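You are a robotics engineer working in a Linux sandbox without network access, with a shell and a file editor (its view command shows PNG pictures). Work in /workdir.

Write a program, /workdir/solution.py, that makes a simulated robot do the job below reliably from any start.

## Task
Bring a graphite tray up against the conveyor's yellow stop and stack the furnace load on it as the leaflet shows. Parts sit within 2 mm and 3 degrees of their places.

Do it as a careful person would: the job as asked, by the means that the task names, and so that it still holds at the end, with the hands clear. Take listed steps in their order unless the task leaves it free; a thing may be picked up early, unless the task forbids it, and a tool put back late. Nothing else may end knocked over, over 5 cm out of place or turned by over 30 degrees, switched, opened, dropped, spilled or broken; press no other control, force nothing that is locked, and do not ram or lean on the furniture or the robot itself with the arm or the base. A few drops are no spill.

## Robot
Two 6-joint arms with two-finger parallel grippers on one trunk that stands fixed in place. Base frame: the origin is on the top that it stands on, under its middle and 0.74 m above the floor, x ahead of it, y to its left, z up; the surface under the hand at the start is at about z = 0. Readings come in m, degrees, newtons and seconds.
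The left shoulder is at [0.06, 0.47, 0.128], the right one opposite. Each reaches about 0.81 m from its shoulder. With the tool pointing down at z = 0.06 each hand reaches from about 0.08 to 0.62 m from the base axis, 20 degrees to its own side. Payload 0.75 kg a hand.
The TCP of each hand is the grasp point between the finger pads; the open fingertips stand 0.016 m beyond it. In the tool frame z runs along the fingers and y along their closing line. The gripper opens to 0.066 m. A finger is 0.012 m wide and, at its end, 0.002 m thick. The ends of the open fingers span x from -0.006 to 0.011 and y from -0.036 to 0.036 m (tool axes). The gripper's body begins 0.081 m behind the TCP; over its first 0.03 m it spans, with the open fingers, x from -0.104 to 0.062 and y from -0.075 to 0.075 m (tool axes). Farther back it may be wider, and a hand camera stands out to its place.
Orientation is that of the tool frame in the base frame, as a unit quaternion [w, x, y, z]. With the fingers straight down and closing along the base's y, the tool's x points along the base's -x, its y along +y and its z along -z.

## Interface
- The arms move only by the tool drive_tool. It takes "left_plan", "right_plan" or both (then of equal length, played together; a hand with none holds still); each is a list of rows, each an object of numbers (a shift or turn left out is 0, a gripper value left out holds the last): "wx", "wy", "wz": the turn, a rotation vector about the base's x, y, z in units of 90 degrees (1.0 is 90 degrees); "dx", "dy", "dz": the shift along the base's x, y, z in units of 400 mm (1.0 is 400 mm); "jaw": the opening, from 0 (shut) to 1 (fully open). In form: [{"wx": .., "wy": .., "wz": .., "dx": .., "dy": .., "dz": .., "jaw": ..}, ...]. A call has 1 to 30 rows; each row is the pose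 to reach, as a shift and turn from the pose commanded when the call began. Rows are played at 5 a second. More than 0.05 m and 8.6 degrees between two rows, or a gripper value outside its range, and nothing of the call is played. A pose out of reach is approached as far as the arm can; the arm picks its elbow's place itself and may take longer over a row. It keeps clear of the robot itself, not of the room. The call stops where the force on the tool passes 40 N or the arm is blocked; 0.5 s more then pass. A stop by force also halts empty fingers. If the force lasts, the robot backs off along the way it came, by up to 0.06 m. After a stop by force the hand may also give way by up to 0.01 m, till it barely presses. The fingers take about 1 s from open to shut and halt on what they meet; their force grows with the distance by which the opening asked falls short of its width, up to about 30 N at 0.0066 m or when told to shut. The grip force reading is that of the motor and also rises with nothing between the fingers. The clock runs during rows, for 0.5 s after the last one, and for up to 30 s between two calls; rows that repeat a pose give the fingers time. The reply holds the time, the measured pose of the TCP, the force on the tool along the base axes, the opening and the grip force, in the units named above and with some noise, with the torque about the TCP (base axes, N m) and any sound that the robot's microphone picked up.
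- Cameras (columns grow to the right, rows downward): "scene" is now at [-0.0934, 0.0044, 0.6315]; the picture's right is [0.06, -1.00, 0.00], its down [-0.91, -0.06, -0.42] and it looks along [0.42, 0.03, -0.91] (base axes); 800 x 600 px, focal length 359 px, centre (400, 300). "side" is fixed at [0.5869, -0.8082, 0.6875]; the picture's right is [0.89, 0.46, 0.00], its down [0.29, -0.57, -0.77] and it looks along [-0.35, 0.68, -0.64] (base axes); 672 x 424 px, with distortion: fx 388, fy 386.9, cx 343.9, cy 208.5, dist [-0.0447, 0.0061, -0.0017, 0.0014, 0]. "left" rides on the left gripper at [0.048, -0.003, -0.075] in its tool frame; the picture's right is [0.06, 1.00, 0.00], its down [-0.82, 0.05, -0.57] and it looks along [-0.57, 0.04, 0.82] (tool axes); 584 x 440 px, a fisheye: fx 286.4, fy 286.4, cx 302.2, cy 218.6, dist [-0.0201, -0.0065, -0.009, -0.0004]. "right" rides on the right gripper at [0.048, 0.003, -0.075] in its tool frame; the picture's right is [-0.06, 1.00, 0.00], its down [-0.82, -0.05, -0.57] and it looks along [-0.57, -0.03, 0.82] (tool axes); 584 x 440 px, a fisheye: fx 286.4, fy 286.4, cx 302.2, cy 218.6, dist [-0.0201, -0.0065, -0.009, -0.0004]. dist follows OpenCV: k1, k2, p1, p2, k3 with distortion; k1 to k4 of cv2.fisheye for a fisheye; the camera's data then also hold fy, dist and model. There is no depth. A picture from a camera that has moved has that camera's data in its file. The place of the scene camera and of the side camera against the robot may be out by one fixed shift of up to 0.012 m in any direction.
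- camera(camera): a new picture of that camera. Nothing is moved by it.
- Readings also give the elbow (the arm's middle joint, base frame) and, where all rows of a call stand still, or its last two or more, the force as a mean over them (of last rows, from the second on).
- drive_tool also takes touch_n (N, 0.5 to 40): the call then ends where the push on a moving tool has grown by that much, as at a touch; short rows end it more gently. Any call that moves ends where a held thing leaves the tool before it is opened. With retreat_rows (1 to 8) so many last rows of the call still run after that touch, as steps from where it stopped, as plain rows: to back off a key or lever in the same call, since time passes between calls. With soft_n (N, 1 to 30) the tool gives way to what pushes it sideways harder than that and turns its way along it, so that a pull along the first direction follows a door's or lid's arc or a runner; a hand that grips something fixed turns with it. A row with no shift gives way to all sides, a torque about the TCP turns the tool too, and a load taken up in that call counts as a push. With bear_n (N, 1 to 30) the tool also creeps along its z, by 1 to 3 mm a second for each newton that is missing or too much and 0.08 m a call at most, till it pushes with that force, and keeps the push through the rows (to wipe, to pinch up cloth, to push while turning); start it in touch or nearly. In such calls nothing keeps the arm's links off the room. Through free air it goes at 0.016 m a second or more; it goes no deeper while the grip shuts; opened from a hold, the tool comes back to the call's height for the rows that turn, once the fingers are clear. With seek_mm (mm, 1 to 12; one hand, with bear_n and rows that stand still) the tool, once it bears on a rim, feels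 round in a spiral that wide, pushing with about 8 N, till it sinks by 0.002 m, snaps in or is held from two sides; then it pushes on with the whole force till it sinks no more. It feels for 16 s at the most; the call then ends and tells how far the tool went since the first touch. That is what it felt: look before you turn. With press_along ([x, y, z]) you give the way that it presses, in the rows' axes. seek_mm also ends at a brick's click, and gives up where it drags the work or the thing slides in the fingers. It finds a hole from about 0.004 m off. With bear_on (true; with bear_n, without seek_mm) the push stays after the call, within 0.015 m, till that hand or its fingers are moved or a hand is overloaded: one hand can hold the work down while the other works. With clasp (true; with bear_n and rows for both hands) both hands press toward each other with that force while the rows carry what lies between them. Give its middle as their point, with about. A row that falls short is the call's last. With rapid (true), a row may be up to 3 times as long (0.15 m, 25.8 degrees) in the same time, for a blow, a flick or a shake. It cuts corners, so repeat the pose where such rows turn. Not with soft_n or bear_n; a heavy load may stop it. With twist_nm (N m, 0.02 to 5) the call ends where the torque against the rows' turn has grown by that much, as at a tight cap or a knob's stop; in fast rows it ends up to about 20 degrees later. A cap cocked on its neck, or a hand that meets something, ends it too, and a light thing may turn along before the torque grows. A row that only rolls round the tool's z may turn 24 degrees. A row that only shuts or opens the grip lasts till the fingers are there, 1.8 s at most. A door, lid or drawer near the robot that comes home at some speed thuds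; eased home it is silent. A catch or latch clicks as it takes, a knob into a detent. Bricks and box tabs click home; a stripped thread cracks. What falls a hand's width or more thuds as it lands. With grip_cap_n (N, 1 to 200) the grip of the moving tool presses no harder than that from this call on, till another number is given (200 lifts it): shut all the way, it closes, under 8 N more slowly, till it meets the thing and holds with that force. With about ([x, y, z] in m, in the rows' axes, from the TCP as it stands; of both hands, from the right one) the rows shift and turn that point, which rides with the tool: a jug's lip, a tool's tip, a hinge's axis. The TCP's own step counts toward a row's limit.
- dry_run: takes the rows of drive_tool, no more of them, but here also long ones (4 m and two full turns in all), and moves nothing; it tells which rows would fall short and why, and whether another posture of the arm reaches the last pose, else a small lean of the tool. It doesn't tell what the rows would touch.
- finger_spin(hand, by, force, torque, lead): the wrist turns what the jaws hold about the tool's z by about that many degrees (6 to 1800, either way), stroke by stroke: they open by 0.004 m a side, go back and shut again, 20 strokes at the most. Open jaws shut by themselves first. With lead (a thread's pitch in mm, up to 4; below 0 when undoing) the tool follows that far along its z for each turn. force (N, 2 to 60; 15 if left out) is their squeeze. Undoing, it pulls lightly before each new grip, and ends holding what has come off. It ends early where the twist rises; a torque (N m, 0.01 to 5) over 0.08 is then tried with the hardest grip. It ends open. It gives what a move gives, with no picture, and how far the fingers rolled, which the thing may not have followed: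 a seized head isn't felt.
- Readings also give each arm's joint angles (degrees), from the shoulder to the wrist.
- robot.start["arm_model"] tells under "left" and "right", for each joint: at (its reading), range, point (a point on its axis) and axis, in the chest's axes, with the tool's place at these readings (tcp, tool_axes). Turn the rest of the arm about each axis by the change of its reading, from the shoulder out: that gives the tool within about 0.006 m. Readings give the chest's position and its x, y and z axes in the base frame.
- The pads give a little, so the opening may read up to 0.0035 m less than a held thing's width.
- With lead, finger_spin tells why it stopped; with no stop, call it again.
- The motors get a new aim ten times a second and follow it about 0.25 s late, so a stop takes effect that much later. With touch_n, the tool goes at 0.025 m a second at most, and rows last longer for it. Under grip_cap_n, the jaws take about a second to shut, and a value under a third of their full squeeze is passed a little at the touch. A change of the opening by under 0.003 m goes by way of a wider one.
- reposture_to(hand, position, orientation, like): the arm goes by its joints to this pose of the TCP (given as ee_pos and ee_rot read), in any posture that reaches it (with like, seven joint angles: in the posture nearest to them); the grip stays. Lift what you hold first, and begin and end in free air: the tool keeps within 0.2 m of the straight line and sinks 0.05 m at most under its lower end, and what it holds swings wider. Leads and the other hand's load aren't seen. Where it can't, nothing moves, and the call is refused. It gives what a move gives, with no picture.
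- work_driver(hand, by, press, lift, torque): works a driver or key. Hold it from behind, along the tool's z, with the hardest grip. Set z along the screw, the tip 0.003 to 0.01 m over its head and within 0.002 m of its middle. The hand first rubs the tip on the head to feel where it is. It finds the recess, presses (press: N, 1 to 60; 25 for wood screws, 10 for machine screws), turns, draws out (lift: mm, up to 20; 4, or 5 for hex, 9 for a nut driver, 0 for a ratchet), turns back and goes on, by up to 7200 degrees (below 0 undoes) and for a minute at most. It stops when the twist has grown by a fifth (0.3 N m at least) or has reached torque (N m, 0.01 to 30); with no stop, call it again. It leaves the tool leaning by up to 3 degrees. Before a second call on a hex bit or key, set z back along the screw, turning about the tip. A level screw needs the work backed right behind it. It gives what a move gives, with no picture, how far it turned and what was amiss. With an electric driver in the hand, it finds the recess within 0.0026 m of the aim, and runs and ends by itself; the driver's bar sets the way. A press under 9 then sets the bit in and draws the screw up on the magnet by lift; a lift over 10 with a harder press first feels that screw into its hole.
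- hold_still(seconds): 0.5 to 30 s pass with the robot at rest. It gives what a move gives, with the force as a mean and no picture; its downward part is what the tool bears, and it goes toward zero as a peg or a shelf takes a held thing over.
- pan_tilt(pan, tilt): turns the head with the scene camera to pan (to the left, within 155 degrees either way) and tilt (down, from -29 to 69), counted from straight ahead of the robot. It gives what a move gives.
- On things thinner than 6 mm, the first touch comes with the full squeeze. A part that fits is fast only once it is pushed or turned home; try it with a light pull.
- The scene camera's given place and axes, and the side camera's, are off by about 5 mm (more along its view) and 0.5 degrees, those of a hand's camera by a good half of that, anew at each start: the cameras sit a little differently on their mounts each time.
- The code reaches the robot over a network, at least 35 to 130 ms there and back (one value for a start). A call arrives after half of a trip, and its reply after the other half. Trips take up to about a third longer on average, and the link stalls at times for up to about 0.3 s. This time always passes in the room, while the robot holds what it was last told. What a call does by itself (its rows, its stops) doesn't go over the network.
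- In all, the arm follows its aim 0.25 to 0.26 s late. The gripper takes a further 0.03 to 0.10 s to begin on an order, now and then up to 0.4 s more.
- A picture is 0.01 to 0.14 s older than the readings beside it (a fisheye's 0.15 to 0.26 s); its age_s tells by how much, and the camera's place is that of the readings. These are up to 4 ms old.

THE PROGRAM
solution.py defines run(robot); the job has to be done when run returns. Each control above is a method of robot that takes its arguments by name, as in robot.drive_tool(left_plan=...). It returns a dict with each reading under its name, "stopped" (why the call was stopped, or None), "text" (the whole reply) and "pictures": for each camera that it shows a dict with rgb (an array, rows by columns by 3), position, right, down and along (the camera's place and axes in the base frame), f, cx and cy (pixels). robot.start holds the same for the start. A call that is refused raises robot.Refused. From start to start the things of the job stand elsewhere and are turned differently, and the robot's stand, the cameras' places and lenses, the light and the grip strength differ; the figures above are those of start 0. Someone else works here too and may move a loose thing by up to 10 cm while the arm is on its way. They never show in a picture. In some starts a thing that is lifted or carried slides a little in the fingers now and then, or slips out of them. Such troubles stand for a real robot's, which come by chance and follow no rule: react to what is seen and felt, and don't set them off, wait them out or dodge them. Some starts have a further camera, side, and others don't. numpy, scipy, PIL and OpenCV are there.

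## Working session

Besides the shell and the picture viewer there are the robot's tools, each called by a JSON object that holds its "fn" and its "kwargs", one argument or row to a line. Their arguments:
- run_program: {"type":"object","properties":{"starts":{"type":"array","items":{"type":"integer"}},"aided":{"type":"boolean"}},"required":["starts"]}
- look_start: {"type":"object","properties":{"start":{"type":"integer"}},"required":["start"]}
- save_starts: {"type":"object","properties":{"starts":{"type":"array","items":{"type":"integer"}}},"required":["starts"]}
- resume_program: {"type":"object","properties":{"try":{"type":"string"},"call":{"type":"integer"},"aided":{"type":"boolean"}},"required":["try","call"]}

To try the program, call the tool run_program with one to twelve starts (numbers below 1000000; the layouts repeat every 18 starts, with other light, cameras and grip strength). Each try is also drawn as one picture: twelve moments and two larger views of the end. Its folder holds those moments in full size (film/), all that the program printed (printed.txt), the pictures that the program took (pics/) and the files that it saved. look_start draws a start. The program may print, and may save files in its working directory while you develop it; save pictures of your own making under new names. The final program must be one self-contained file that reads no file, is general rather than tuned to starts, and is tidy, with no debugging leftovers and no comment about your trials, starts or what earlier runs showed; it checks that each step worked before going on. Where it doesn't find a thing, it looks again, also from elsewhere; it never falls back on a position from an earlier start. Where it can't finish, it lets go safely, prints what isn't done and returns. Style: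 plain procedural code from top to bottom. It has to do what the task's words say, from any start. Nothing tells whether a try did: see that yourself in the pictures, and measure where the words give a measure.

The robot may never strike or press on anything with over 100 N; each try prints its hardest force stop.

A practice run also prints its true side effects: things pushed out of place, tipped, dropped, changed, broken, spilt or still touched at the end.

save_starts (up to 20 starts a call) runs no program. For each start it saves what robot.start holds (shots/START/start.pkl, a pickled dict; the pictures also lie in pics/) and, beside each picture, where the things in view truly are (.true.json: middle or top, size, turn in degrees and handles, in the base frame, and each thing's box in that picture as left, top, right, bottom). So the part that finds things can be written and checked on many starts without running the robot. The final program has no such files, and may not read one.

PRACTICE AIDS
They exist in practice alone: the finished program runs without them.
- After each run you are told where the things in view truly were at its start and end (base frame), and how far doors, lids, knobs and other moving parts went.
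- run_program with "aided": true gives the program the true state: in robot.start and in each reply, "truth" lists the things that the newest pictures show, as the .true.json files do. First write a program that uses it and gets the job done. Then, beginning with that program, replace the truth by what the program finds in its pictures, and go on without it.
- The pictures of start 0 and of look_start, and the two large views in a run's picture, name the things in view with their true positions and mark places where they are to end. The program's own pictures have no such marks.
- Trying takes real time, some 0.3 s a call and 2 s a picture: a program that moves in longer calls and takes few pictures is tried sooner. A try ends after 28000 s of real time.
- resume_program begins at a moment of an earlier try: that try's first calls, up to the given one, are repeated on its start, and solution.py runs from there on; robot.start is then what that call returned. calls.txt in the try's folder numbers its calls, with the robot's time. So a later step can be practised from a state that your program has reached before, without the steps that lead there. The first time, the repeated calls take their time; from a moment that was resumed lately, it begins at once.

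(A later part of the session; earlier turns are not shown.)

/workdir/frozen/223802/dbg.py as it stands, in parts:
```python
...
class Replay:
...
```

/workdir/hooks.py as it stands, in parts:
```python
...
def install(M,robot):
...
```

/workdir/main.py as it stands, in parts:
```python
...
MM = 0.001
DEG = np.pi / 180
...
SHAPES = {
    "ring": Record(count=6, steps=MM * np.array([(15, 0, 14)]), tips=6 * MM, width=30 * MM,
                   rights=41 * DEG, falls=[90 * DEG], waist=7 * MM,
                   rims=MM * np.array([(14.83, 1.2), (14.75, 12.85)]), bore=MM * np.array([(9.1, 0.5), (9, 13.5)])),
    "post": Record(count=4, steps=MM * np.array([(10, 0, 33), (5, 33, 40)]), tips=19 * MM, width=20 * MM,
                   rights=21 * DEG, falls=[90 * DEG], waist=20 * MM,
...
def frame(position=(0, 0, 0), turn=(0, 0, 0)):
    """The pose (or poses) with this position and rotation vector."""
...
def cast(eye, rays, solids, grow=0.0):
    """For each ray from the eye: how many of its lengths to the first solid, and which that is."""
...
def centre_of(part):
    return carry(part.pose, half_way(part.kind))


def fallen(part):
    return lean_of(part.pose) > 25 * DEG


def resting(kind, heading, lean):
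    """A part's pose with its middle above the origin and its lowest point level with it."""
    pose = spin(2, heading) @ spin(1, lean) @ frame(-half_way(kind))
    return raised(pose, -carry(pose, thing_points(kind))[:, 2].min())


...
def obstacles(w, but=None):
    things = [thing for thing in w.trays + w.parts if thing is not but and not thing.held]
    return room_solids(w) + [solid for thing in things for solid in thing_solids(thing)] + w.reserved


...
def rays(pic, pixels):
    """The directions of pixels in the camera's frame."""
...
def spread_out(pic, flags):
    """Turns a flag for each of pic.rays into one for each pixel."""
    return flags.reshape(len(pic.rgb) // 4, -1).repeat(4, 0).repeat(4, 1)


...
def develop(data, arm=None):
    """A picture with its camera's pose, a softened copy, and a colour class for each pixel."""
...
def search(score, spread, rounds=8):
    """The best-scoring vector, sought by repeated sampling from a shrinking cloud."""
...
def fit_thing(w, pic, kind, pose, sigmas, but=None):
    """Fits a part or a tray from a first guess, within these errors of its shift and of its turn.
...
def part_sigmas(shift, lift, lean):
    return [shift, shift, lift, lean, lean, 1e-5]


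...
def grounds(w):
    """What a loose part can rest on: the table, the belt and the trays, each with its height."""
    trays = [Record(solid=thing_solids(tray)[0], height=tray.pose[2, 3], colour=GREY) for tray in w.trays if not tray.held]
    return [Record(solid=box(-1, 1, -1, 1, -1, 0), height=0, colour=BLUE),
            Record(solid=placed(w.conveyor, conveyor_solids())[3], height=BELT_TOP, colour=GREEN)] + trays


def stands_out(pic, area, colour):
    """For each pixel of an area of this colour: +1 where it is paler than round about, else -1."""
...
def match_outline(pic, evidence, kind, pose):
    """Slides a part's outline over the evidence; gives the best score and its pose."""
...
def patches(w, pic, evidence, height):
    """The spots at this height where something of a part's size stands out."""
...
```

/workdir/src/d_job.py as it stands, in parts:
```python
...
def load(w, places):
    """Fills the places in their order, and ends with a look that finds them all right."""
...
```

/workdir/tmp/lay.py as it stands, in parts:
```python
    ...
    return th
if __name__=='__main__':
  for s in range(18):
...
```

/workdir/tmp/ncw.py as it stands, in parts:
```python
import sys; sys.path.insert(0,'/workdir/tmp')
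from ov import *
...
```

{"fn": "run_program", "kwargs": {
  "starts": [4,1,5],
  "aided": true
}}

```text
start 4: the program ran to its end; ended at 862 s after 396 calls; force stops 27, the hardest at 46 N; side effects: ch tray0 is still touched; picture: runs/011_start4/film.png
truly, at the start (base frame, m): pocketed graphite tray middle [0.3, 0.165, 0.06], turned -89.0 degrees; pocketed graphite tray middle [0.3, 0.448, 0.06], turned -91.0 degrees; thick iron ring middle [0.226, -0.187, 0.007], turned 127.0 degrees; flanged iron bush middle [0.408, -0.176, 0.011], turned -10.0 degrees; thick iron ring middle [0.106, -0.076, 0.007], turned -85.0 degrees; flanged iron bush middle [0.429, -0.242, 0.011], turned 94.0 degrees; thick iron ring middle [0.109, -0.269, 0.007], turned 20.0 degrees; flanged iron bush middle [0.322, -0.391, 0.011], turned 65.0 degrees; thick iron ring middle [0.327, -0.088, 0.007], turned 112.0 degrees; flanged iron bush middle [0.484, -0.035, 0.011], turned 13.0 degrees; thick iron ring middle [0.347, -0.21, 0.007], turned -175.0 degrees; flanged iron bush middle [0.324, -0.445, 0.011], turned -178.0 degrees; thick iron ring middle [0.283, -0.158, 0.007], turned 35.0 degrees; flanged iron bush middle [0.479, -0.098, 0.011], turned -55.0 degrees; ceramic post middle [0.478, -0.409, 0.02], turned 112.0 degrees; ceramic post middle [0.164, 0.018, 0.02], turned -38.0 degrees
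truly, at the end (base frame, m): pocketed graphite tray middle [0.078, 0.148, 0.038], turned -74.0 degrees; pocketed graphite tray middle [0.3, 0.448, 0.06], turned -91.0 degrees; thick iron ring middle [0.226, -0.187, 0.007], turned 127.0 degrees; flanged iron bush middle [0.334, -0.152, 0.011], turned 5.0 degrees; thick iron ring middle [0.106, -0.076, 0.007], turned -85.0 degrees; flanged iron bush middle [0.429, -0.242, 0.011], turned 94.0 degrees; thick iron ring middle [0.109, -0.269, 0.007], turned 20.0 degrees; flanged iron bush middle [0.322, -0.391, 0.011], turned 65.0 degrees; thick iron ring middle [0.327, -0.088, 0.007], turned 112.0 degrees; flanged iron bush middle [0.484, -0.035, 0.011], turned 13.0 degrees; thick iron ring middle [0.347, -0.21, 0.007], turned -175.0 degrees; flanged iron bush middle [0.138, -0.168, 0.011], turned -118.0 degrees; thick iron ring middle [0.283, -0.158, 0.007], turned 35.0 degrees; flanged iron bush middle [0.479, -0.098, 0.011], turned -55.0 degrees; ceramic post middle [0.445, -0.443, 0.02], turned 79.0 degrees; ceramic post middle [0.164, 0.018, 0.02], turned -38.0 degrees
    raise Setback(setback) from None
main.Setback: the left arm was stopped (stopped in row 9 (left hand): the force on the tool passed its limit at 43 N (the readings are from after the

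start 1: the program ran to its end; ended at 775 s after 353 calls; force stops 5, the hardest at 40 N; side effects: none; picture: runs/011_start1/film.png
truly, at the start (base frame, m): pocketed graphite tray middle [0.301, 0.131, 0.06], turned -90.0 degrees; pocketed graphite tray middle [0.3, 0.398, 0.06], turned -91.0 degrees; thick iron ring middle [0.111, -0.181, 0.007], turned -156.0 degrees; flanged iron bush middle [0.407, -0.139, 0.011], turned -103.0 degrees; thick iron ring middle [0.227, -0.298, 0.007], turned 14.0 degrees; flanged iron bush middle [0.553, -0.199, 0.011], turned -36.0 degrees; thick iron ring middle [0.164, -0.341, 0.007], turned 158.0 degrees; flanged iron bush middle [0.141, -0.079, 0.011], turned 13.0 degrees; thick iron ring middle [0.339, -0.176, 0.007], turned -91.0 degrees; flanged iron bush middle [0.43, -0.28, 0.011], turned 25.0 degrees; thick iron ring middle [0.251, -0.242, 0.007], turned -174.0 degrees; flanged iron bush middle [0.42, -0.014, 0.011], turned -117.0 degrees; thick iron ring middle [0.322, -0.251, 0.007], turned -130.0 degrees; flanged iron bush middle [0.174, -0.401, 0.011], turned -168.0 degrees; ceramic post middle [0.378, -0.302, 0.02], turned 89.0 degrees; ceramic post middle [0.323, -0.437, 0.02], turned 31.0 degrees
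truly, at the end (base frame, m): pocketed graphite tray middle [0.301, 0.029, 0.06], turned -90.0 degrees; pocketed graphite tray middle [0.3, 0.398, 0.06], turned -91.0 degrees; thick iron ring middle [0.111, -0.181, 0.007], turned -156.0 degrees; flanged iron bush middle [0.407, -0.139, 0.011], turned -103.0 degrees; thick iron ring middle [0.227, -0.298, 0.007], turned 14.0 degrees; flanged iron bush middle [0.553, -0.199, 0.011], turned -36.0 degrees; thick iron ring middle [0.164, -0.341, 0.007], turned 158.0 degrees; flanged iron bush middle [0.141, -0.079, 0.011], turned 13.0 degrees; thick iron ring middle [0.339, -0.176, 0.007], turned -91.0 degrees; flanged iron bush middle [0.43, -0.28, 0.011], turned 25.0 degrees; thick iron ring middle [0.251, -0.242, 0.007], turned -174.0 degrees; flanged iron bush middle [0.42, -0.014, 0.011], turned -117.0 degrees; thick iron ring middle [0.322, -0.251, 0.007], turned -130.0 degrees; flanged iron bush middle [0.174, -0.401, 0.011], turned -168.0 degrees; ceramic post middle [0.378, -0.302, 0.02], turned 89.0 degrees; ceramic post middle [0.39, -0.42, 0.02], turned 40.0 degrees
    raise Setback(setback) from None
main.Setback: the ring is no longer where it was

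start 5: the program ran to its end; ended at 624 s after 222 calls; force stops 0; side effects: none; picture: runs/011_start5/film.png
truly, at the start (base frame, m): pocketed graphite tray middle [0.3, 0.065, 0.06], turned -89.0 degrees; pocketed graphite tray middle [0.3, 0.348, 0.06], turned -91.0 degrees; thick iron ring middle [0.135, -0.171, 0.007], turned -69.0 degrees; flanged iron bush middle [0.414, -0.27, 0.011], turned 44.0 degrees; thick iron ring middle [0.168, -0.284, 0.007], turned -144.0 degrees; flanged iron bush middle [0.551, -0.516, 0.011], turned 25.0 degrees; thick iron ring middle [0.133, -0.347, 0.007], turned -61.0 degrees; flanged iron bush middle [0.438, -0.382, 0.011], turned 80.0 degrees; thick iron ring middle [0.259, -0.202, 0.007], turned -161.0 degrees; flanged iron bush middle [0.433, 0.05, 0.011], turned 90.0 degrees; thick iron ring middle [0.302, -0.267, 0.007], turned 154.0 degrees; flanged iron bush middle [0.1, -0.049, 0.011], turned 160.0 degrees; thick iron ring middle [0.298, -0.388, 0.007], turned 29.0 degrees; flanged iron bush middle [0.202, -0.355, 0.011], turned 108.0 degrees; ceramic post middle [0.233, -0.536, 0.02], turned -36.0 degrees; ceramic post middle [0.309, -0.471, 0.02], turned -60.0 degrees
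truly, at the end (base frame, m): pocketed graphite tray middle [0.299, -0.02, 0.06], turned -90.0 degrees; pocketed graphite tray middle [0.3, 0.348, 0.06], turned -91.0 degrees; thick iron ring middle [0.135, -0.171, 0.007], turned -69.0 degrees; flanged iron bush middle [0.414, -0.269, 0.011], turned 44.0 degrees; thick iron ring middle [0.168, -0.284, 0.007], turned -144.0 degrees; flanged iron bush middle [0.551, -0.516, 0.011], turned 25.0 degrees; thick iron ring middle [0.133, -0.347, 0.007], turned -61.0 degrees; flanged iron bush middle [0.438, -0.382, 0.011], turned 80.0 degrees; thick iron ring middle [0.259, -0.202, 0.007], turned -161.0 degrees; flanged iron bush middle [0.433, 0.05, 0.011], turned 90.0 degrees; thick iron ring middle [0.302, -0.267, 0.007], turned 154.0 degrees; flanged iron bush middle [0.1, -0.049, 0.011], turned 160.0 degrees; thick iron ring middle [0.298, -0.388, 0.007], turned 29.0 degrees; flanged iron bush middle [0.202, -0.355, 0.011], turned 108.0 degrees; ceramic post middle [0.233, -0.536, 0.02], turned -36.0 degrees; ceramic post middle [0.309, -0.471, 0.02], turned -60.0 degrees
    raise Setback(setback) from None
main.Setback: the ring is no longer where it was
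```

```bash
cd /workdir; f(){ grep -v "\] travel\|\] photo\|\] settle\|inhand\|guided" runs/011_start$1/log.txt | sed -n '/SURVEY/,$p' | cut -c1-${3:-190} | head -$2; }; f 4 62
```

```text
[44 110s] SURVEY 16 bbbbbbpppprrrrrr
[54 135s] descend miss [-1.57 -1.42  0.34] [ 0.14  0.47 -0.18] tilt 0
[56 136s] CLOSED tray 13.9 grip [ 3.04  0.   22.37] [ 0. -0. -1.]
[63 152s] LOWERED tray [-0.04 -0.12  0.1 ] lean [ 0.1  -0.38] tool 1 F [-3.4, 4.7, -3.2]
[68 157s] TRAY SET [ -0.32 128.93  52.38] [-0.27  0.33 -0.12] ([300, 85, 60], 0, -90.0)
[68 157s] SQUARE_UP
[69 157s] SIGHT [0.56 7.56 2.11] [ 0.    0.46 -0.42] tool [304.28  80.26 119.34] F [0.4, -1.1, -4.4] ([300, 85, 60], 0, -90.0)
[69 157s] PUSH [ 0 -1  0]
[73 167s] descend miss [-1.87 -0.62 -0.64] [ 0.11  0.21 -0.22] tilt 20
[75 169s] SIGHT [0.6  7.54 2.38] [ 0.04  0.45 -0.36] tool [302.6  127.14  74.1 ] F [-3.6, 4.5, -0.5] ([300, 85, 60], 0, -90.0)
[77 171s] SIGHT [0.4  1.49 1.98] [-0.05  0.45 -0.3 ] tool [304.79 121.65  72.83] F [-4.8, 7.0, -1.1] ([300, 80, 60], 0, -90.0)
[79 173s] SIGHT [0.31 1.17 1.8 ] [-0.06  0.45 -0.12] tool [305.71 121.41  71.97] F [-6.8, 12.4, 0.8] ([300, 79, 60], 0, -90.0)
[81 175s] SIGHT [0.19 1.15 1.67] [-0.06  0.45 -0.09] tool [306.95 121.27  70.92] F [-6.3, 14.3, 2.4] ([300, 79, 60], 0, -90.0)
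[83 177s] SIGHT [0.16 1.13 1.58] [-0.06  0.44 -0.1 ] tool [307.22 121.13  70.69] F [-11.8, 24.8, 8.4] ([300, 79, 60], 0, -90.0)
[85 179s] SIGHT [0.12 1.09 1.47] [-0.07  0.44 -0.07] tool [307.34 121.47  70.49] F [-16.0, 31.7, 12.8] ([300, 79, 60], 0, -90.0)
Setback: the left arm was stopped (stopped in row 4 (left hand): the force on the tool passed its limit at 40 N (the readings are from after the stop); the commanded pose is now the measured
[87 184s] RECOVERED 16
[87 184s] SQUARE_UP
[88 184s] SIGHT [-0.06  0.97  1.24] [-0.09  0.46 -0.09] tool [309.5  134.4  123.97] F [0.8, -1.3, -3.9] ([299, 79, 60], 0, -90.0)
[88 184s] PUSH [ 0 -1  0]
[93 193s] descend miss [-0.18  0.38  0.08] [0.18 0.1  0.19] tilt 20
[95 195s] SIGHT [-0.01  0.85  0.98] [-0.09  0.47 -0.13] tool [302.7  121.49  73.29] F [-4.4, 7.3, -0.5] ([299, 79, 60], 0, -90.0)
[97 197s] SIGHT [-0.04  0.85  0.88] [-0.1   0.47 -0.12] tool [304.42 121.54  72.44] F [-3.9, 10.4, -0.7] ([299, 79, 60], 0, -90.0)
[99 198s] SIGHT [-0.07  0.82  0.82] [-0.09  0.46 -0.11] tool [304.81 121.46  72.08] F [-6.4, 13.2, 4.5] ([299, 79, 60], 0, -90.0)
[101 200s] SIGHT [-0.06  0.82  0.75] [-0.09  0.46 -0.11] tool [306.3  121.43  70.9 ] F [-9.2, 20.4, 4.4] ([299, 79, 60], 0, -90.0)
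[103 202s] SIGHT [-0.04  0.83  0.71] [-0.09  0.46 -0.11] tool [306.75 121.36  70.57] F [-11.9, 27.6, 8.2] ([299, 79, 60], 0, -90.0)
[105 204s] SIGHT [-0.05  0.82  0.68] [-0.09  0.44 -0.1 ] tool [306.93 121.19  70.4 ] F [-15.5, 33.7, 13.0] ([300, 79, 60], 0, -90.0)
Setback: the left arm was stopped (stopped in row 3 (left hand): the force on the tool passed its limit at 40 N (the readings are from after the stop); the commanded pose is now the measured
[107 209s] RECOVERED 16
[107 209s] SQUARE_UP
[108 209s] SIGHT [0.02 0.81 0.61] [-0.09  0.45 -0.1 ] tool [309.08 134.61 123.23] F [0.6, -1.2, -3.3] ([300, 79, 60], 0, -90.0)
[108 209s] PUSH [ 0 -1  0]
[113 218s] descend miss [-0.38  1.05  0.99] [0.1  0.33 0.15] tilt 20
[115 220s] SIGHT [0.02 0.85 0.67] [-0.08  0.42 -0.09] tool [301.86 121.52  74.37] F [-3.8, 6.5, 0.3] ([300, 79, 60], 0, -90.0)
[117 222s] SIGHT [0.03 0.86 0.64] [-0.08  0.43 -0.09] tool [304.87 121.74  72.46] F [-3.1, 9.6, 0.6] ([300, 79, 60], 0, -90.0)
[119 224s] SIGHT [0.03 0.85 0.61] [-0.08  0.43 -0.1 ] tool [305.81 121.58  71.92] F [-7.2, 15.3, 3.7] ([300, 79, 60], 0, -90.0)
[121 226s] SIGHT [0.   0.85 0.58] [-0.07  0.43 -0.08] tool [306.89 121.42  70.85] F [-8.7, 20.0, 4.1] ([300, 79, 60], 0, -90.0)
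[123 227s] SIGHT [0.01 0.86 0.56] [-0.07  0.42 -0.07] tool [307.28 121.43  70.59] F [-13.5, 25.5, 6.9] ([300, 79, 60], 0, -90.0)
[125 229s] SIGHT [0.06 0.85 0.55] [-0.07  0.43 -0.08] tool [307.31 121.37  70.44] F [-15.2, 30.3, 13.2] ([300, 79, 60], 0, -90.0)
Setback: the left arm was stopped (stopped in row 4 (left hand): the force on the tool passed its limit at 40 N (the readings are from after the stop); the commanded pose is now the measured
[127 234s] RECOVERED 16
[127 234s] SQUARE_UP
[128 234s] SIGHT [0.09 0.83 0.49] [-0.07  0.43 -0.08] tool [309.71 134.05 123.03] F [0.6, -0.7, -3.7] ([300, 79, 60], 0, -90.0)
[128 234s] PUSH [ 0 -1  0]
[133 244s] descend miss [-1.15  0.74  0.25] [ 0.17  0.05 -0.05] tilt 20
[135 246s] SIGHT [0.05 0.88 0.51] [-0.06  0.42 -0.06] tool [302.33 121.76  74.61] F [-4.1, 5.2, 0.5] ([300, 79, 60], 0, -90.0)
[137 248s] SIGHT [0.05 0.87 0.49] [-0.06  0.42 -0.05] tool [304.92 121.56  72.38] F [-4.4, 10.0, -0.2] ([300, 79, 60], 0, -90.0)
[139 249s] SIGHT [0.06 0.85 0.48] [-0.06  0.42 -0.05] tool [305.97 121.61  71.95] F [-6.1, 14.2, 1.3] ([300, 79, 60], 0, -90.0)
[141 252s] SIGHT [0.06 0.85 0.45] [-0.07  0.42 -0.05] tool [307.2  121.43  70.66] F [-7.6, 18.2, 3.9] ([300, 79, 60], 0, -90.0)
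[143 253s] SIGHT [0.06 0.83 0.43] [-0.07  0.41 -0.05] tool [307.54 121.35  70.47] F [-11.8, 25.3, 6.6] ([300, 79, 60], 0, -90.0)
[145 255s] SIGHT [0.09 0.83 0.43] [-0.07  0.41 -0.04] tool [307.56 121.5   70.53] F [-14.9, 32.0, 13.0] ([300, 79, 60], 0, -90.0)
Setback: the left arm was stopped (stopped in row 4 (left hand): the force on the tool passed its limit at 40 N (the readings are from after the stop); the commanded pose is now the measured
[147 260s] RECOVERED 16
[147 260s] SQUARE_UP
[148 260s] SIGHT [0.13 0.81 0.37] [-0.07  0.41 -0.05] tool [310.31 134.93 123.06] F [0.3, -0.9, -3.1] ([300, 79, 60], 0, -90.0)
[148 260s] PUSH [ 0 -1  0]
[153 270s] descend miss [-2.41  0.6  -0.88] [ 0.18  0.3  -0.41] tilt 20
[155 271s] SIGHT [0.08 0.81 0.37] [-0.07  0.4  -0.03] tool [302.66 121.69  73.57] F [-3.5, 6.2, -1.4] ([300, 79, 60], 0, -90.0)
[157 273s] SIGHT [0.1  0.79 0.37] [-0.07  0.4  -0.03] tool [304.26 121.53  73.12] F [-5.5, 11.1, 2.0] ([300, 79, 60], 0, -90.0)
[159 275s] SIGHT [0.1  0.77 0.34] [-0.07  0.4  -0.03] tool [305.28 121.69  72.27] F [-7.0, 15.8, 2.6] ([300, 79, 60], 0, -90.0)
[161 277s] SIGHT [0.12 0.77 0.34] [-0.07  0.4  -0.03] tool [306.96 121.62  71.  ] F [-9.0, 22.1, 5.2] ([300, 79, 60], 0, -90.0)
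[163 279s] SIGHT [0.13 0.76 0.33] [-0.07  0.39 -0.02] tool [307.34 121.59  70.68] F [-11.8, 24.3, 7.1] ([300, 79, 60], 0, -90.0)
```

View /workdir/runs/011_start4/film.png

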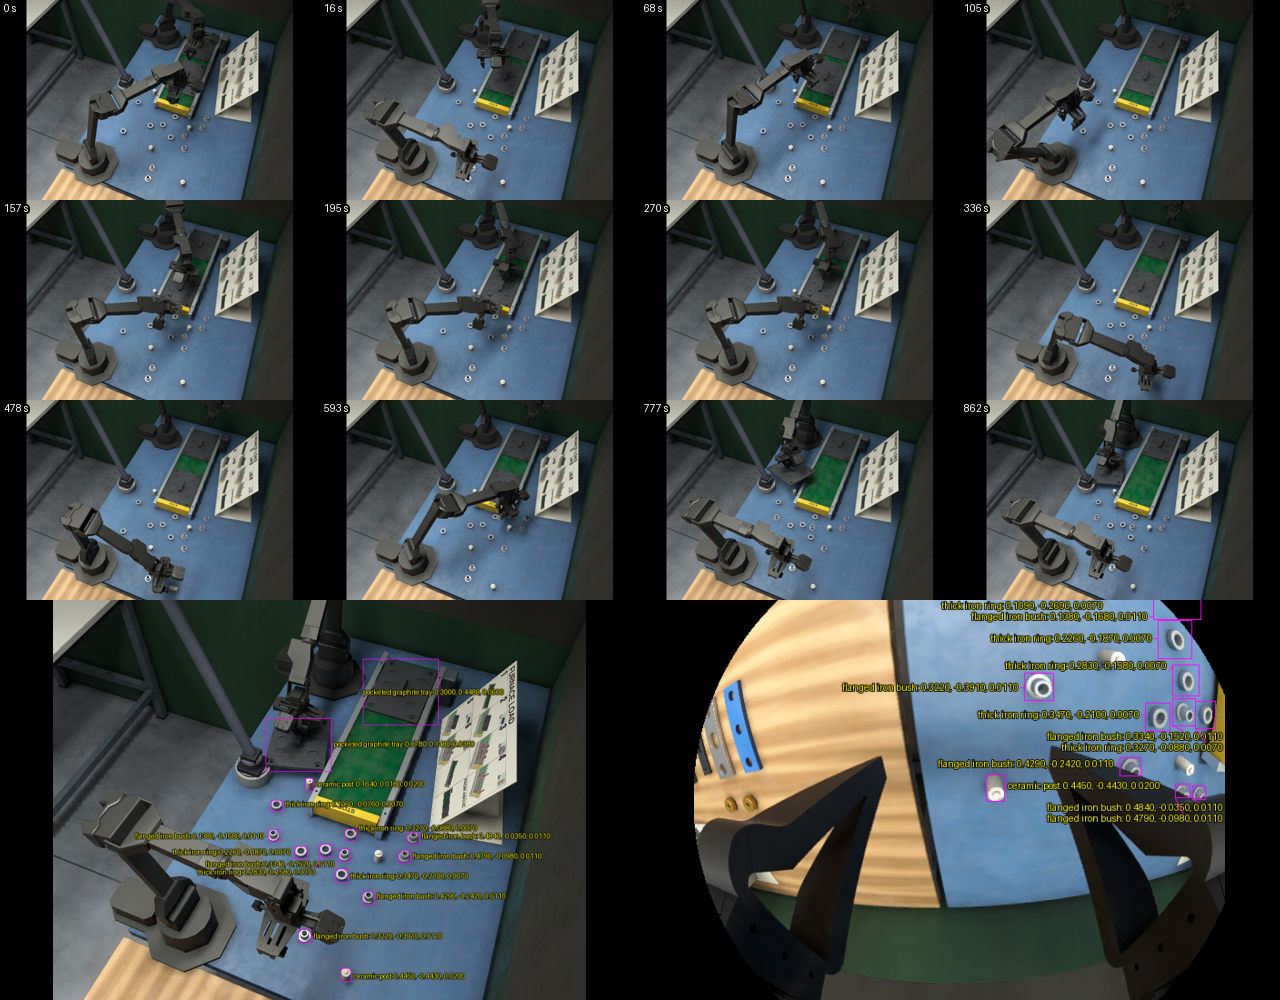

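```bash
cd /workdir; f(){ grep -v "\] travel\|\] photo\|\] settle\|inhand\|guided\|SIGHT\|PUSH\|SQUARE\|CAL\|was stopped" runs/011_start$1/log.txt | sed -n '/PICK/,$p' | cut -c1-${3:-190} | head -$2; }; f 4 64 170
```

```text
[188 312s] PICK right post(484,-412,20 lean 0 to -124) ([478, -409, 20], 0, 112.0)
[192 325s] parts 16 bbbbbbpppprrrrrr
[197 340s] descend miss [-0.91  1.23  0.04] [-0.24 -0.01  0.21] tilt 0
[198 341s] CLOSED post 18.5 grip [ 0.19  0.   33.49] [ 0.01  0.   -1.  ]
[201 348s] DROP post [ 0.45 -0.32  0.1 ]
[205 353s] parts 16 bbbbbbpppprrrrrr ODD post(392,-339,12 lean 88 to -165) ([384, -335, 10], 90, 105.0)
[205 353s] PICK right post(392,-339,12 lean 88 to -165) ([384, -335, 10], 90, 105.0)
[207 362s] parts 17 bbbbbbppppprrrrrr ODD post(393,-337,12 lean 92 to -166) ([384, -335, 10], 90, 105.0) ODD post(278,-302,8 lean 95 to 144) None
[209 370s] parts 17 bbbbbbppppprrrrrr ODD post(278,-302,8 lean 95 to 144) None ODD post(401,-337,14 lean 86 to 15) ([384, -335, 10], 90, 105.0)
[211 376s] parts 17 bbbbbbppppprrrrrr ODD post(278,-302,8 lean 95 to 144) None ODD post(393,-340,10 lean 87 to -165) ([384, -335, 10], 90, 105.0)
[213 384s] parts 17 bbbbbbppppprrrrrr ODD post(278,-302,8 lean 95 to 144) None ODD post(401,-337,14 lean 86 to 14) ([384, -335, 10], 90, 105.0)
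[219 398s] descend miss [ 0.68 -0.87  0.26] [-0.16 -0.11 -0.34] tilt 25
[220 399s] CLOSED post 18.6 grip [12.44  0.    4.05] [-0.93 -0.    0.37]
[224 410s] LOWERED post [ 4.05 -0.47  3.9 ] lean [56.82  7.33] tool 22 F [-6.4, -0.4, 10.1]
[229 418s] parts 17 bbbbbbppppprrrrrr ODD post(278,-302,8 lean 95 to 144) None ODD post(456,-452,11 lean 91 to -173) ([446, -444, 10], 90, 97.0)
[229 418s] ASIDE
[229 418s] PICK right post(278,-302,8 lean 95 to 144) None
[231 428s] parts 16 bbbbbbpppprrrrrr ODD post(456,-452,11 lean 91 to -173) ([446, -444, 10], 90, 97.0)
Setback: the post is no longer where it was.
[231 428s] RECOVERED 16
[231 428s] PICK right post(456,-452,11 lean 91 to -173) ([446, -444, 10], 90, 97.0)
[233 435s] parts 16 bbbbbbpppprrrrrr ODD post(457,-451,14 lean 92 to -172) ([446, -444, 10], 90, 97.0)
[235 441s] parts 16 bbbbbbpppprrrrrr ODD post(465,-450,14 lean 86 to 7) ([446, -444, 10], 90, 97.0)
[237 447s] parts 16 bbbbbbpppprrrrrr ODD post(453,-451,10 lean 77 to -172) ([446, -444, 10], 90, 97.0)
Setback: the post is no longer where it was.
[238 453s] RECOVERED 16
[238 453s] PICK right post(453,-451,10 lean 77 to -172) ([446, -444, 10], 90, 97.0)
[240 457s] parts 16 bbbbbbpppprrrrrr ODD post(457,-451,13 lean 95 to -172) ([446, -444, 10], 90, 97.0)
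[242 464s] parts 16 bbbbbbpppprrrrrr ODD post(465,-450,15 lean 86 to 7) ([446, -444, 10], 90, 97.0)
[244 471s] parts 16 bbbbbbpppprrrrrr ODD post(454,-451,11 lean 80 to -173) ([446, -444, 10], 90, 97.0)
[246 478s] parts 16 bbbbbbpppprrrrrr ODD post(465,-450,15 lean 86 to 7) ([446, -444, 10], 90, 97.0)
[251 491s] descend miss [0.46 0.21 0.51] [ 0.04  0.25 -0.23] tilt 25
[252 492s] CLOSED post 18.4 grip [11.54  0.    4.29] [-0.93 -0.    0.36]
[256 502s] LOWERED post [5.21 1.06 3.4 ] lean [57.29  0.26] tool 22 F [-7.2, -1.7, 12.8]
[261 510s] parts 16 bbbbbbpppprrrrrr ODD post(449,-451,10 lean 92 to -180) ([439, -444, 10], 90, 90.0)
[261 510s] ASIDE
[261 510s] PICK right post(449,-451,10 lean 92 to -180) ([439, -444, 10], 90, 90.0)
[263 517s] parts 16 bbbbbbpppprrrrrr ODD post(450,-452,13 lean 93 to -179) ([439, -444, 10], 90, 90.0)
[265 526s] parts 16 bbbbbbpppprrrrrr ODD post(450,-451,15 lean 92 to 180) ([439, -444, 10], 90, 90.0)
[269 538s] descend miss [-0.4  -1.51 -0.32] [-0.17  0.19 -0.27] tilt 25
[270 539s] CLOSED post 18.2 grip [-16.2   0.   17.7] [ 0.92 -0.   -0.39]
[274 553s] LOWERED post [-1.36  0.38 -1.01] lean [-15.16  10.31] tool 48 F [-7.9, 1.7, 3.0]
[279 562s] parts 16 bbbbbbpppprrrrrr
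[279 562s] ASIDE
[279 562s] PICK right bush(416,-178,11 lean 0 to -97) ([408, -176, 11], 0, -10.0)
[281 570s] parts 16 bbbbbbpppprrrrrr
[286 586s] descend miss [0.94 1.59 0.15] [-0.04  0.26  0.13] tilt 0
[287 587s] CLOSED bush 18.9 grip [ 3.53  0.   26.16] [ 0.01  0.   -1.  ]
[290 593s] DROP bush [ 0.38 -0.12  0.1 ]
[294 599s] parts 16 bbbbbbpppprrrrrr
[294 599s] PICK right bush(333,-448,12 lean 0 to 156) ([324, -445, 11], 0, -178.0)
[296 607s] parts 16 bbbbbbpppprrrrrr
[300 622s] descend miss [1.95 1.74 1.17] [-0.17  0.08 -0.05] tilt 0
[301 623s] CLOSED bush 18.9 grip [ 3.08  0.   26.68] [-0.  0. -1.]
[305 635s] DROP bush [0.31 0.13 0.13]
[309 640s] parts 17 bbbbbbpppprrrrrrr ODD bush(235,-25,62 lean 2 to 52) ([234, -24, 64], 0, -126.0) ODD ring(300,96,67 lean 96 to -173) None
[309 640s] PICK right bush(235,-25,62 lean 2 to 52) ([234, -24, 64], 0, -126.0)
[311 645s] parts 17 bbbbbbpppprrrrrrr ODD ring(300,96,67 lean 96 to -173) None ODD bush(235,-25,66 lean 1 to 104) ([234, -24, 64], 0, -126.0)
[316 660s] descend miss [-0.86  1.77  0.3 ] [-0.11  0.08  0.44] tilt 0
[317 661s] CLOSED bush 18.7 grip [ 3.24  0.   25.63] [-0.01  0.   -1.  ]
[324 676s] LOWERED bush [0.17 2.6  2.95] lean [-0.12 -0.4 ] tool 1 F [-1.8, -9.1, 17.0]
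[327 681s] ASIDE
[327 681s] PICK left ring(300,96,67 lean 96 to -173) None
[330 690s] parts 17 bbbbbbpppprrrrrrr ODD ring(303,97,71 lean 87 to -0) None
```

```bash
cd /workdir; f(){ grep -v "\] travel\|\] photo\|\] settle\|inhand\|guided\|SIGHT\|PUSH\|SQUARE\|CAL\|was stopped\|descend\|RECOV" runs/011_start$1/log.txt | sed -n '/PICK/,$p' | cut -c1-${3:-190} | head -$2; }; f 1 36 170; echo; f 5 24 170
```

```text
[221 346s] PICK right post(327,-435,20 lean 0 to -79) ([323, -437, 20], 0, 31.0)
[224 357s] parts 16 bbbbbbpppprrrrrr
[230 373s] CLOSED post 18.6 grip [ 0.97  0.   34.08] [ 0.01  0.   -1.  ]
[233 379s] DROP post [ 0.32 -0.36  0.1 ]
[237 384s] parts 17 bbbbbbppppprrrrrr ODD post(260,-370,13 lean 87 to -168) ([254, -372, 10], 90, 101.0) ODD post(175,-590,9 lean 91 to -179) None
[237 384s] PICK right post(260,-370,13 lean 87 to -168) ([254, -372, 10], 90, 101.0)
[239 393s] parts 17 bbbbbbppppprrrrrr ODD post(175,-590,9 lean 91 to -179) None ODD post(262,-371,13 lean 93 to -168) ([254, -372, 10], 90, 101.0)
[241 400s] parts 17 bbbbbbppppprrrrrr ODD post(175,-590,9 lean 91 to -179) None ODD post(268,-370,12 lean 85 to 12) ([254, -372, 10], 90, 101.0)
[243 405s] parts 17 bbbbbbppppprrrrrr ODD post(175,-590,9 lean 91 to -179) None ODD post(263,-371,12 lean 84 to -168) ([254, -372, 10], 90, 101.0)
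[245 413s] parts 17 bbbbbbppppprrrrrr ODD post(175,-590,9 lean 91 to -179) None ODD post(268,-370,12 lean 85 to 11) ([254, -372, 10], 90, 101.0)
[251 425s] CLOSED post 18.4 grip [13.44  0.    6.81] [-0.94 -0.    0.34]
[256 439s] LOWERED post [2.44 0.16 1.94] lean [56.76  7.82] tool 20 F [-6.8, -1.2, 12.4]
[261 447s] parts 18 bbbbbbpppppprrrrrr ODD post(175,-590,9 lean 91 to -179) None ODD post(396,-406,10 lean 94 to -172) ([387, -408, 10], 90, 97.0) ODD post(135,-589,11 le
[261 447s] ASIDE
[261 447s] PICK right post(396,-406,10 lean 94 to -172) ([387, -408, 10], 90, 97.0)
[263 454s] parts 19 bbbbbbppppppprrrrrr ODD post(175,-590,9 lean 91 to -179) None ODD post(135,-589,11 lean 85 to 178) None ODD post(396,-405,13 lean 94 to -172) ([387, -
[265 460s] parts 19 bbbbbbppppppprrrrrr ODD post(175,-590,9 lean 91 to -179) None ODD post(135,-589,11 lean 85 to 178) None ODD post(354,-589,10 lean 91 to -179) None ODD
[267 466s] parts 19 bbbbbbppppppprrrrrr ODD post(175,-590,9 lean 91 to -179) None ODD post(135,-589,11 lean 85 to 178) None ODD post(354,-589,10 lean 91 to -179) None ODD
[269 473s] parts 19 bbbbbbppppppprrrrrr ODD post(175,-590,9 lean 91 to -179) None ODD post(135,-589,11 lean 85 to 178) None ODD post(354,-589,10 lean 91 to -179) None ODD
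[276 488s] CLOSED post 18.3 grip [13.92  0.    6.52] [-0.93 -0.    0.36]
[280 498s] LOWERED post [ 3.44 -0.48  3.87] lean [ 55.37 -14.73] tool 21 F [-4.3, -1.0, 12.2]
[285 506s] parts 19 bbbbbbppppppprrrrrr ODD post(175,-590,9 lean 91 to -179) None ODD post(135,-589,11 lean 85 to 178) None ODD post(354,-589,10 lean 91 to -179) None ODD
[285 506s] ASIDE
[285 506s] PICK right post(487,-439,11 lean 93 to 165) ([477, -443, 10], 90, 75.0)
[287 513s] parts 20 bbbbbbpppppppprrrrrr ODD post(175,-590,9 lean 91 to -179) None ODD post(135,-589,11 lean 85 to 178) None ODD post(354,-589,10 lean 91 to -179) None OD
[289 520s] parts 20 bbbbbbpppppppprrrrrr ODD post(175,-590,9 lean 91 to -179) None ODD post(135,-589,11 lean 85 to 178) None ODD post(354,-589,10 lean 91 to -179) None OD
[293 529s] CLOSED post 18.6 grip [-12.86   0.    25.75] [ 0.74  0.   -0.67]
[297 544s] LOWERED post [-0.33  2.65  2.83] lean [ 0.67 -0.59] tool 49 F [-5.3, -1.2, 12.0]
[302 551s] parts 20 bbbbbbpppppppprrrrrr ODD post(175,-590,9 lean 91 to -179) None ODD post(135,-589,11 lean 85 to 178) None ODD post(354,-589,10 lean 91 to -179) None OD
[302 551s] ASIDE
[302 551s] PICK right post(354,-589,10 lean 91 to -179) None
[304 558s] parts 21 bbbbbbpppppprrrrrrrrr ODD post(175,-590,9 lean 91 to -179) None ODD post(135,-589,11 lean 85 to 178) None ODD ring(373,-590,20 lean 96 to 90) None ODD
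Setback: the post is no longer where it was.
[304 558s] PICK right ring(229,-591,17 lean 95 to 92) None
[306 565s] parts 21 bbbbbbpppprrrrrrrrrrr ODD ring(373,-590,20 lean 96 to 90) None ODD ring(405,-590,19 lean 85 to -91) None ODD ring(173,-595,14 lean 85 to -79) None ODD
Setback: the ring is no longer where it was.

[107 207s] PICK right post(495,-345,20 lean 0 to -13) None
[110 219s] parts 16 bbbbbbpppprrrrrr
[115 231s] CLOSED post 18.3 grip [ 1.85  0.   35.69] [-0.  0. -1.]
[118 236s] DROP post [ 0.46 -0.28  0.1 ]
[122 242s] parts 16 bbbbbbpppprrrrrr ODD post(426,-301,12 lean 89 to -134) None
[122 242s] PICK right post(426,-301,12 lean 89 to -134) None
[124 247s] parts 16 bbbbbbpppprrrrrr ODD post(427,-303,13 lean 89 to -134) None
[126 254s] parts 16 bbbbbbpppprrrrrr ODD post(426,-303,12 lean 87 to -134) None
[131 267s] CLOSED post 39.3 grip [ 0.34 20.34 10.65] [ 0.   -1.   -0.05]
[135 279s] LOWERED post [ 0.6  -0.1   2.87] lean [-14.31 -55.39] tool 1 F [-7.5, -0.2, 10.3]
[140 285s] parts 18 bbbbbbpppppprrrrrr ODD post(486,-470,12 lean 90 to -104) None ODD post(371,-647,9 lean 91 to -178) None ODD post(265,-647,9 lean 93 to -178) None
[140 285s] ASIDE
[140 285s] PICK right post(486,-470,12 lean 90 to -104) None
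[142 296s] parts 18 bbbbbbpppppprrrrrr ODD post(371,-647,9 lean 91 to -178) None ODD post(265,-647,9 lean 93 to -178) None ODD post(485,-467,12 lean 92 to -104) None
[144 303s] parts 18 bbbbbbpppppprrrrrr ODD post(371,-647,9 lean 91 to -178) None ODD post(265,-647,9 lean 93 to -178) None ODD post(485,-467,12 lean 92 to -104) None
[149 314s] CLOSED post 18.5 grip [-13.07   0.    25.16] [ 0.73 -0.   -0.68]
[154 331s] LOWERED post [-0.29 -0.26 -0.51] lean [ 0.38 -0.27] tool 47 F [-0.2, -0.3, 6.7]
[159 341s] parts 18 bbbbbbpppppprrrrrr ODD post(371,-647,9 lean 91 to -178) None ODD post(265,-647,9 lean 93 to -178) None
[159 341s] ASIDE
[159 341s] PICK right post(371,-647,9 lean 91 to -178) None
[161 348s] parts 19 bbbbbbpppprrrrrrrrr ODD ring(348,-646,14 lean 91 to 88) None ODD ring(278,-649,15 lean 87 to -78) None ODD ring(214,-655,14 lean 99 to 91) None
Setback: the post is no longer where it was.
[161 348s] PICK right ring(278,-649,15 lean 87 to -78) None
[163 354s] parts 21 bbbbbbpppprrrrrrrrrrr ODD ring(348,-646,14 lean 91 to 88) None ODD ring(214,-655,14 lean 99 to 91) None ODD ring(261,-646,17 lean 94 to 91) None ODD r
```

```bash
cd /workdir; cat > tmp/dump.py <<'E'
import os; os.environ['OMP_NUM_THREADS']='1'
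import sys,pickle,copy,io,contextlib,re
run=sys.argv[1]; fz=re.search(r"frozen/\d+",open(run+'/solution.py').read()).group(0); sys.path.insert(0,'/workdir/'+fz)
import main as M,dbg,exp,hooks,numpy as np
r=dbg.Replay(run); hooks.install(M,r); onp=M.note_parts; out=open('tmp/snap_%s.pkl'%run.split('/')[-1],'wb'); limit=int(sys.argv[2]) if len(sys.argv)>2 else 1e9
def np_(w,pic):
    if r.n>limit: raise dbg.End('limit')
    v={k:x for k,x in vars(w).items() if k!='robot'}; p={k:x for k,x in vars(pic).items() if k not in('soft','rays','inside','classes')}
    pickle.dump((r.n,v,p,r.truth),out); onp(w,pic)
M.note_parts=np_
with contextlib.redirect_stdout(io.StringIO()):
    try: exp.job(M,r)
    except (dbg.End,M.Setback) as e: print('END',str(e)[:50],file=sys.stderr)
E
(python tmp/dump.py runs/011_start4 331; python tmp/dump.py runs/011_start5 163) & python tmp/dump.py runs/011_start1 306; wait; ls -la tmp/snap*
```

```text
-rw-r--r-- 1 agent agent 17931580 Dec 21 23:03 tmp/snap_011_start1.pkl
-rw-r--r-- 1 agent agent 23634453 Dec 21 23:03 tmp/snap_011_start4.pkl
-rw-r--r-- 1 agent agent 14659328 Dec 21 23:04 tmp/snap_011_start5.pklEND diverged at 309: drive_tool vs camera
END limit
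END diverged at 166: drive_tool vs camera
```

```bash
cd /workdir; cat > tmp/idev.py <<'E'
import sys; sys.path.insert(0,'/workdir/tmp')
from ov import *
import pickle,glob,time
def snaps(f):
    f=open(f,'rb')
    while True:
        try: n,v,p,t=pickle.load(f)
        except EOFError: return
        w=M.Record(**v); arm=p['arm']; arm.opening=p['opening']
        pic=M.develop(p['lens'],arm); vars(pic).update(p); yield n,w,pic,t
def hyps(w,pic,evidence,spot):
    fits=[]; uneven=spot[2]>M.BELT_TOP+MM
    for kind,shape in M.SHAPES.items():
        for lean in [0]+shape.falls:
            lying=0<lean<np.pi
            outl=[M.match_outline(pic,evidence,kind,frame(spot)@M.resting(kind,h,lean)) for h in np.arange(18 if lying else 1)*20*DEG]
            for o,pose in sorted(outl,key=lambda f:-f[0])[:4]:
                if o>.25:
                    fit=M.fit_thing(w,pic,kind,pose,M.part_sigmas(2*MM,1.5*MM if uneven else MM,(8 if lying else 4 if uneven else .2)*DEG))
                    fit.outline=M.match_outline(pic,evidence,kind,fit.pose)[0]; fit.lean=lean; fits.append(fit)
    return [f for f in fits if f.sight>.5 and f.match>.5]
if __name__=='__main__':
  rows=[]
  for f in sorted(glob.glob('tmp/snap_011*')):
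    for k,(n,w,pic,truth) in enumerate(snaps(f)):
        if k%2 and n<100 : continue
        known=[p for p in w.parts if not M.fallen(p)]
        w.parts=[]; w.begun=True; eye=pic.pose[:3,3]; S=M.grounds(w)
        which=M.cast(eye,pic.rays@pic.pose[:3,:3].T,[g.solid for g in S]+M.obstacles(w),1.5*MM)[1]
        for i,g in enumerate(S):
            ev=M.stands_out(pic,M.spread_out(pic,which==i)&(pic.classes!=M.UNSEEN),g.colour)
            for spot in M.patches(w,pic,ev,g.height):
                H=hyps(w,pic,ev,spot)
                if H: rows.append((f[-10:-4],n,i,spot,H,truth,[(p.kind,M.centre_of(p)) for p in known],eye))
  pickle.dump(rows,open('tmp/rows.pkl','wb'))
E
time python tmp/idev.py; cat > tmp/idev2.py <<'E'
import sys; sys.path.insert(0,'/workdir/tmp')
from ov import *
import pickle
rows=pickle.load(open('tmp/rows.pkl','rb'))
def label(c,truth,known):
    for t in truth:
        if 'tray' not in t['name'] and np.linalg.norm(np.array(t['centre'])-c)<.022: return t['name'].split()[-1],t['tilt']
    for k,p in known:
        if k=='post' and np.linalg.norm(p-c)<.02: return 'post',0
    return None,None
d=lambda f:f"{f.kind[0]}{f.lean/DEG:.0f}:m{f.match:.2f},o{f.outline:.2f},e{f.evidence:.0f}"
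import collections
st=collections.defaultdict(list)
for run,n,i,spot,H,truth,known,eye in rows:
    H=sorted(H,key=lambda f:-(f.match+f.outline)); b=H[0]; k,t=label(M.centre_of(b),truth,known)
    good=[f for f in H if f.kind==k and abs(f.lean/DEG-t)<25] if k else []
    bad=[f for f in H if not any(f is g for g in good)]
    if k and t==0 and good and good[0] is b and (not bad or b.match+b.outline-bad[0].match-bad[0].outline>.1):
        st[k].append((b.match,b.outline)); continue
    if not k and (b.match<.6 or b.outline<.4): st['weak false'].append((b.match,b.outline)); continue
    print(run,n,i,(spot*1000).round(),k,t,f'span {b.span:.2f}','GOOD',*[d(f)+f'@{np.degrees(np.arctan2(f.pose[1,2],f.pose[0,2])):.0f}' for f in good[:4]],'BAD',*map(d,bad[:2]))
for k,v in st.items(): print(k,len(v),np.percentile(v,[0,5,50],axis=0).T.round(2).tolist())
E
python tmp/idev2.py > tmp/o.txt; wc -l tmp/o.txt; tail -4 tmp/o.txt; grep -c "None None" tmp/o.txt;  grep "None None" tmp/o.txt | awk 'NR%3==0' | cut -c1-130 | head -30
```

```text
57 tmp/o.txt
bush 59 [[0.76, 0.79, 0.85], [0.62, 0.74, 0.92]]
post 34 [[0.66, 0.67, 0.82], [0.52, 0.71, 0.88]]
ring 48 [[0.76, 0.78, 0.85], [0.48, 0.57, 0.76]]
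weak false 16 [[0.5, 0.5, 0.53], [0.31, 0.32, 0.38]]
8
start4 42 0 [ -75. -421.    0.] None None span 0.31 GOOD BAD r90:m0.68,o0.47,e8 r90:m0.68,o0.46,e8
start5 140 0 [ 487. -470.    0.] None None span 0.23 GOOD BAD p90:m0.79,o0.83,e18 p90:m0.73,o0.84,e14
real	3m7.787s
user	3m6.685s
sys	0m0.591s
```

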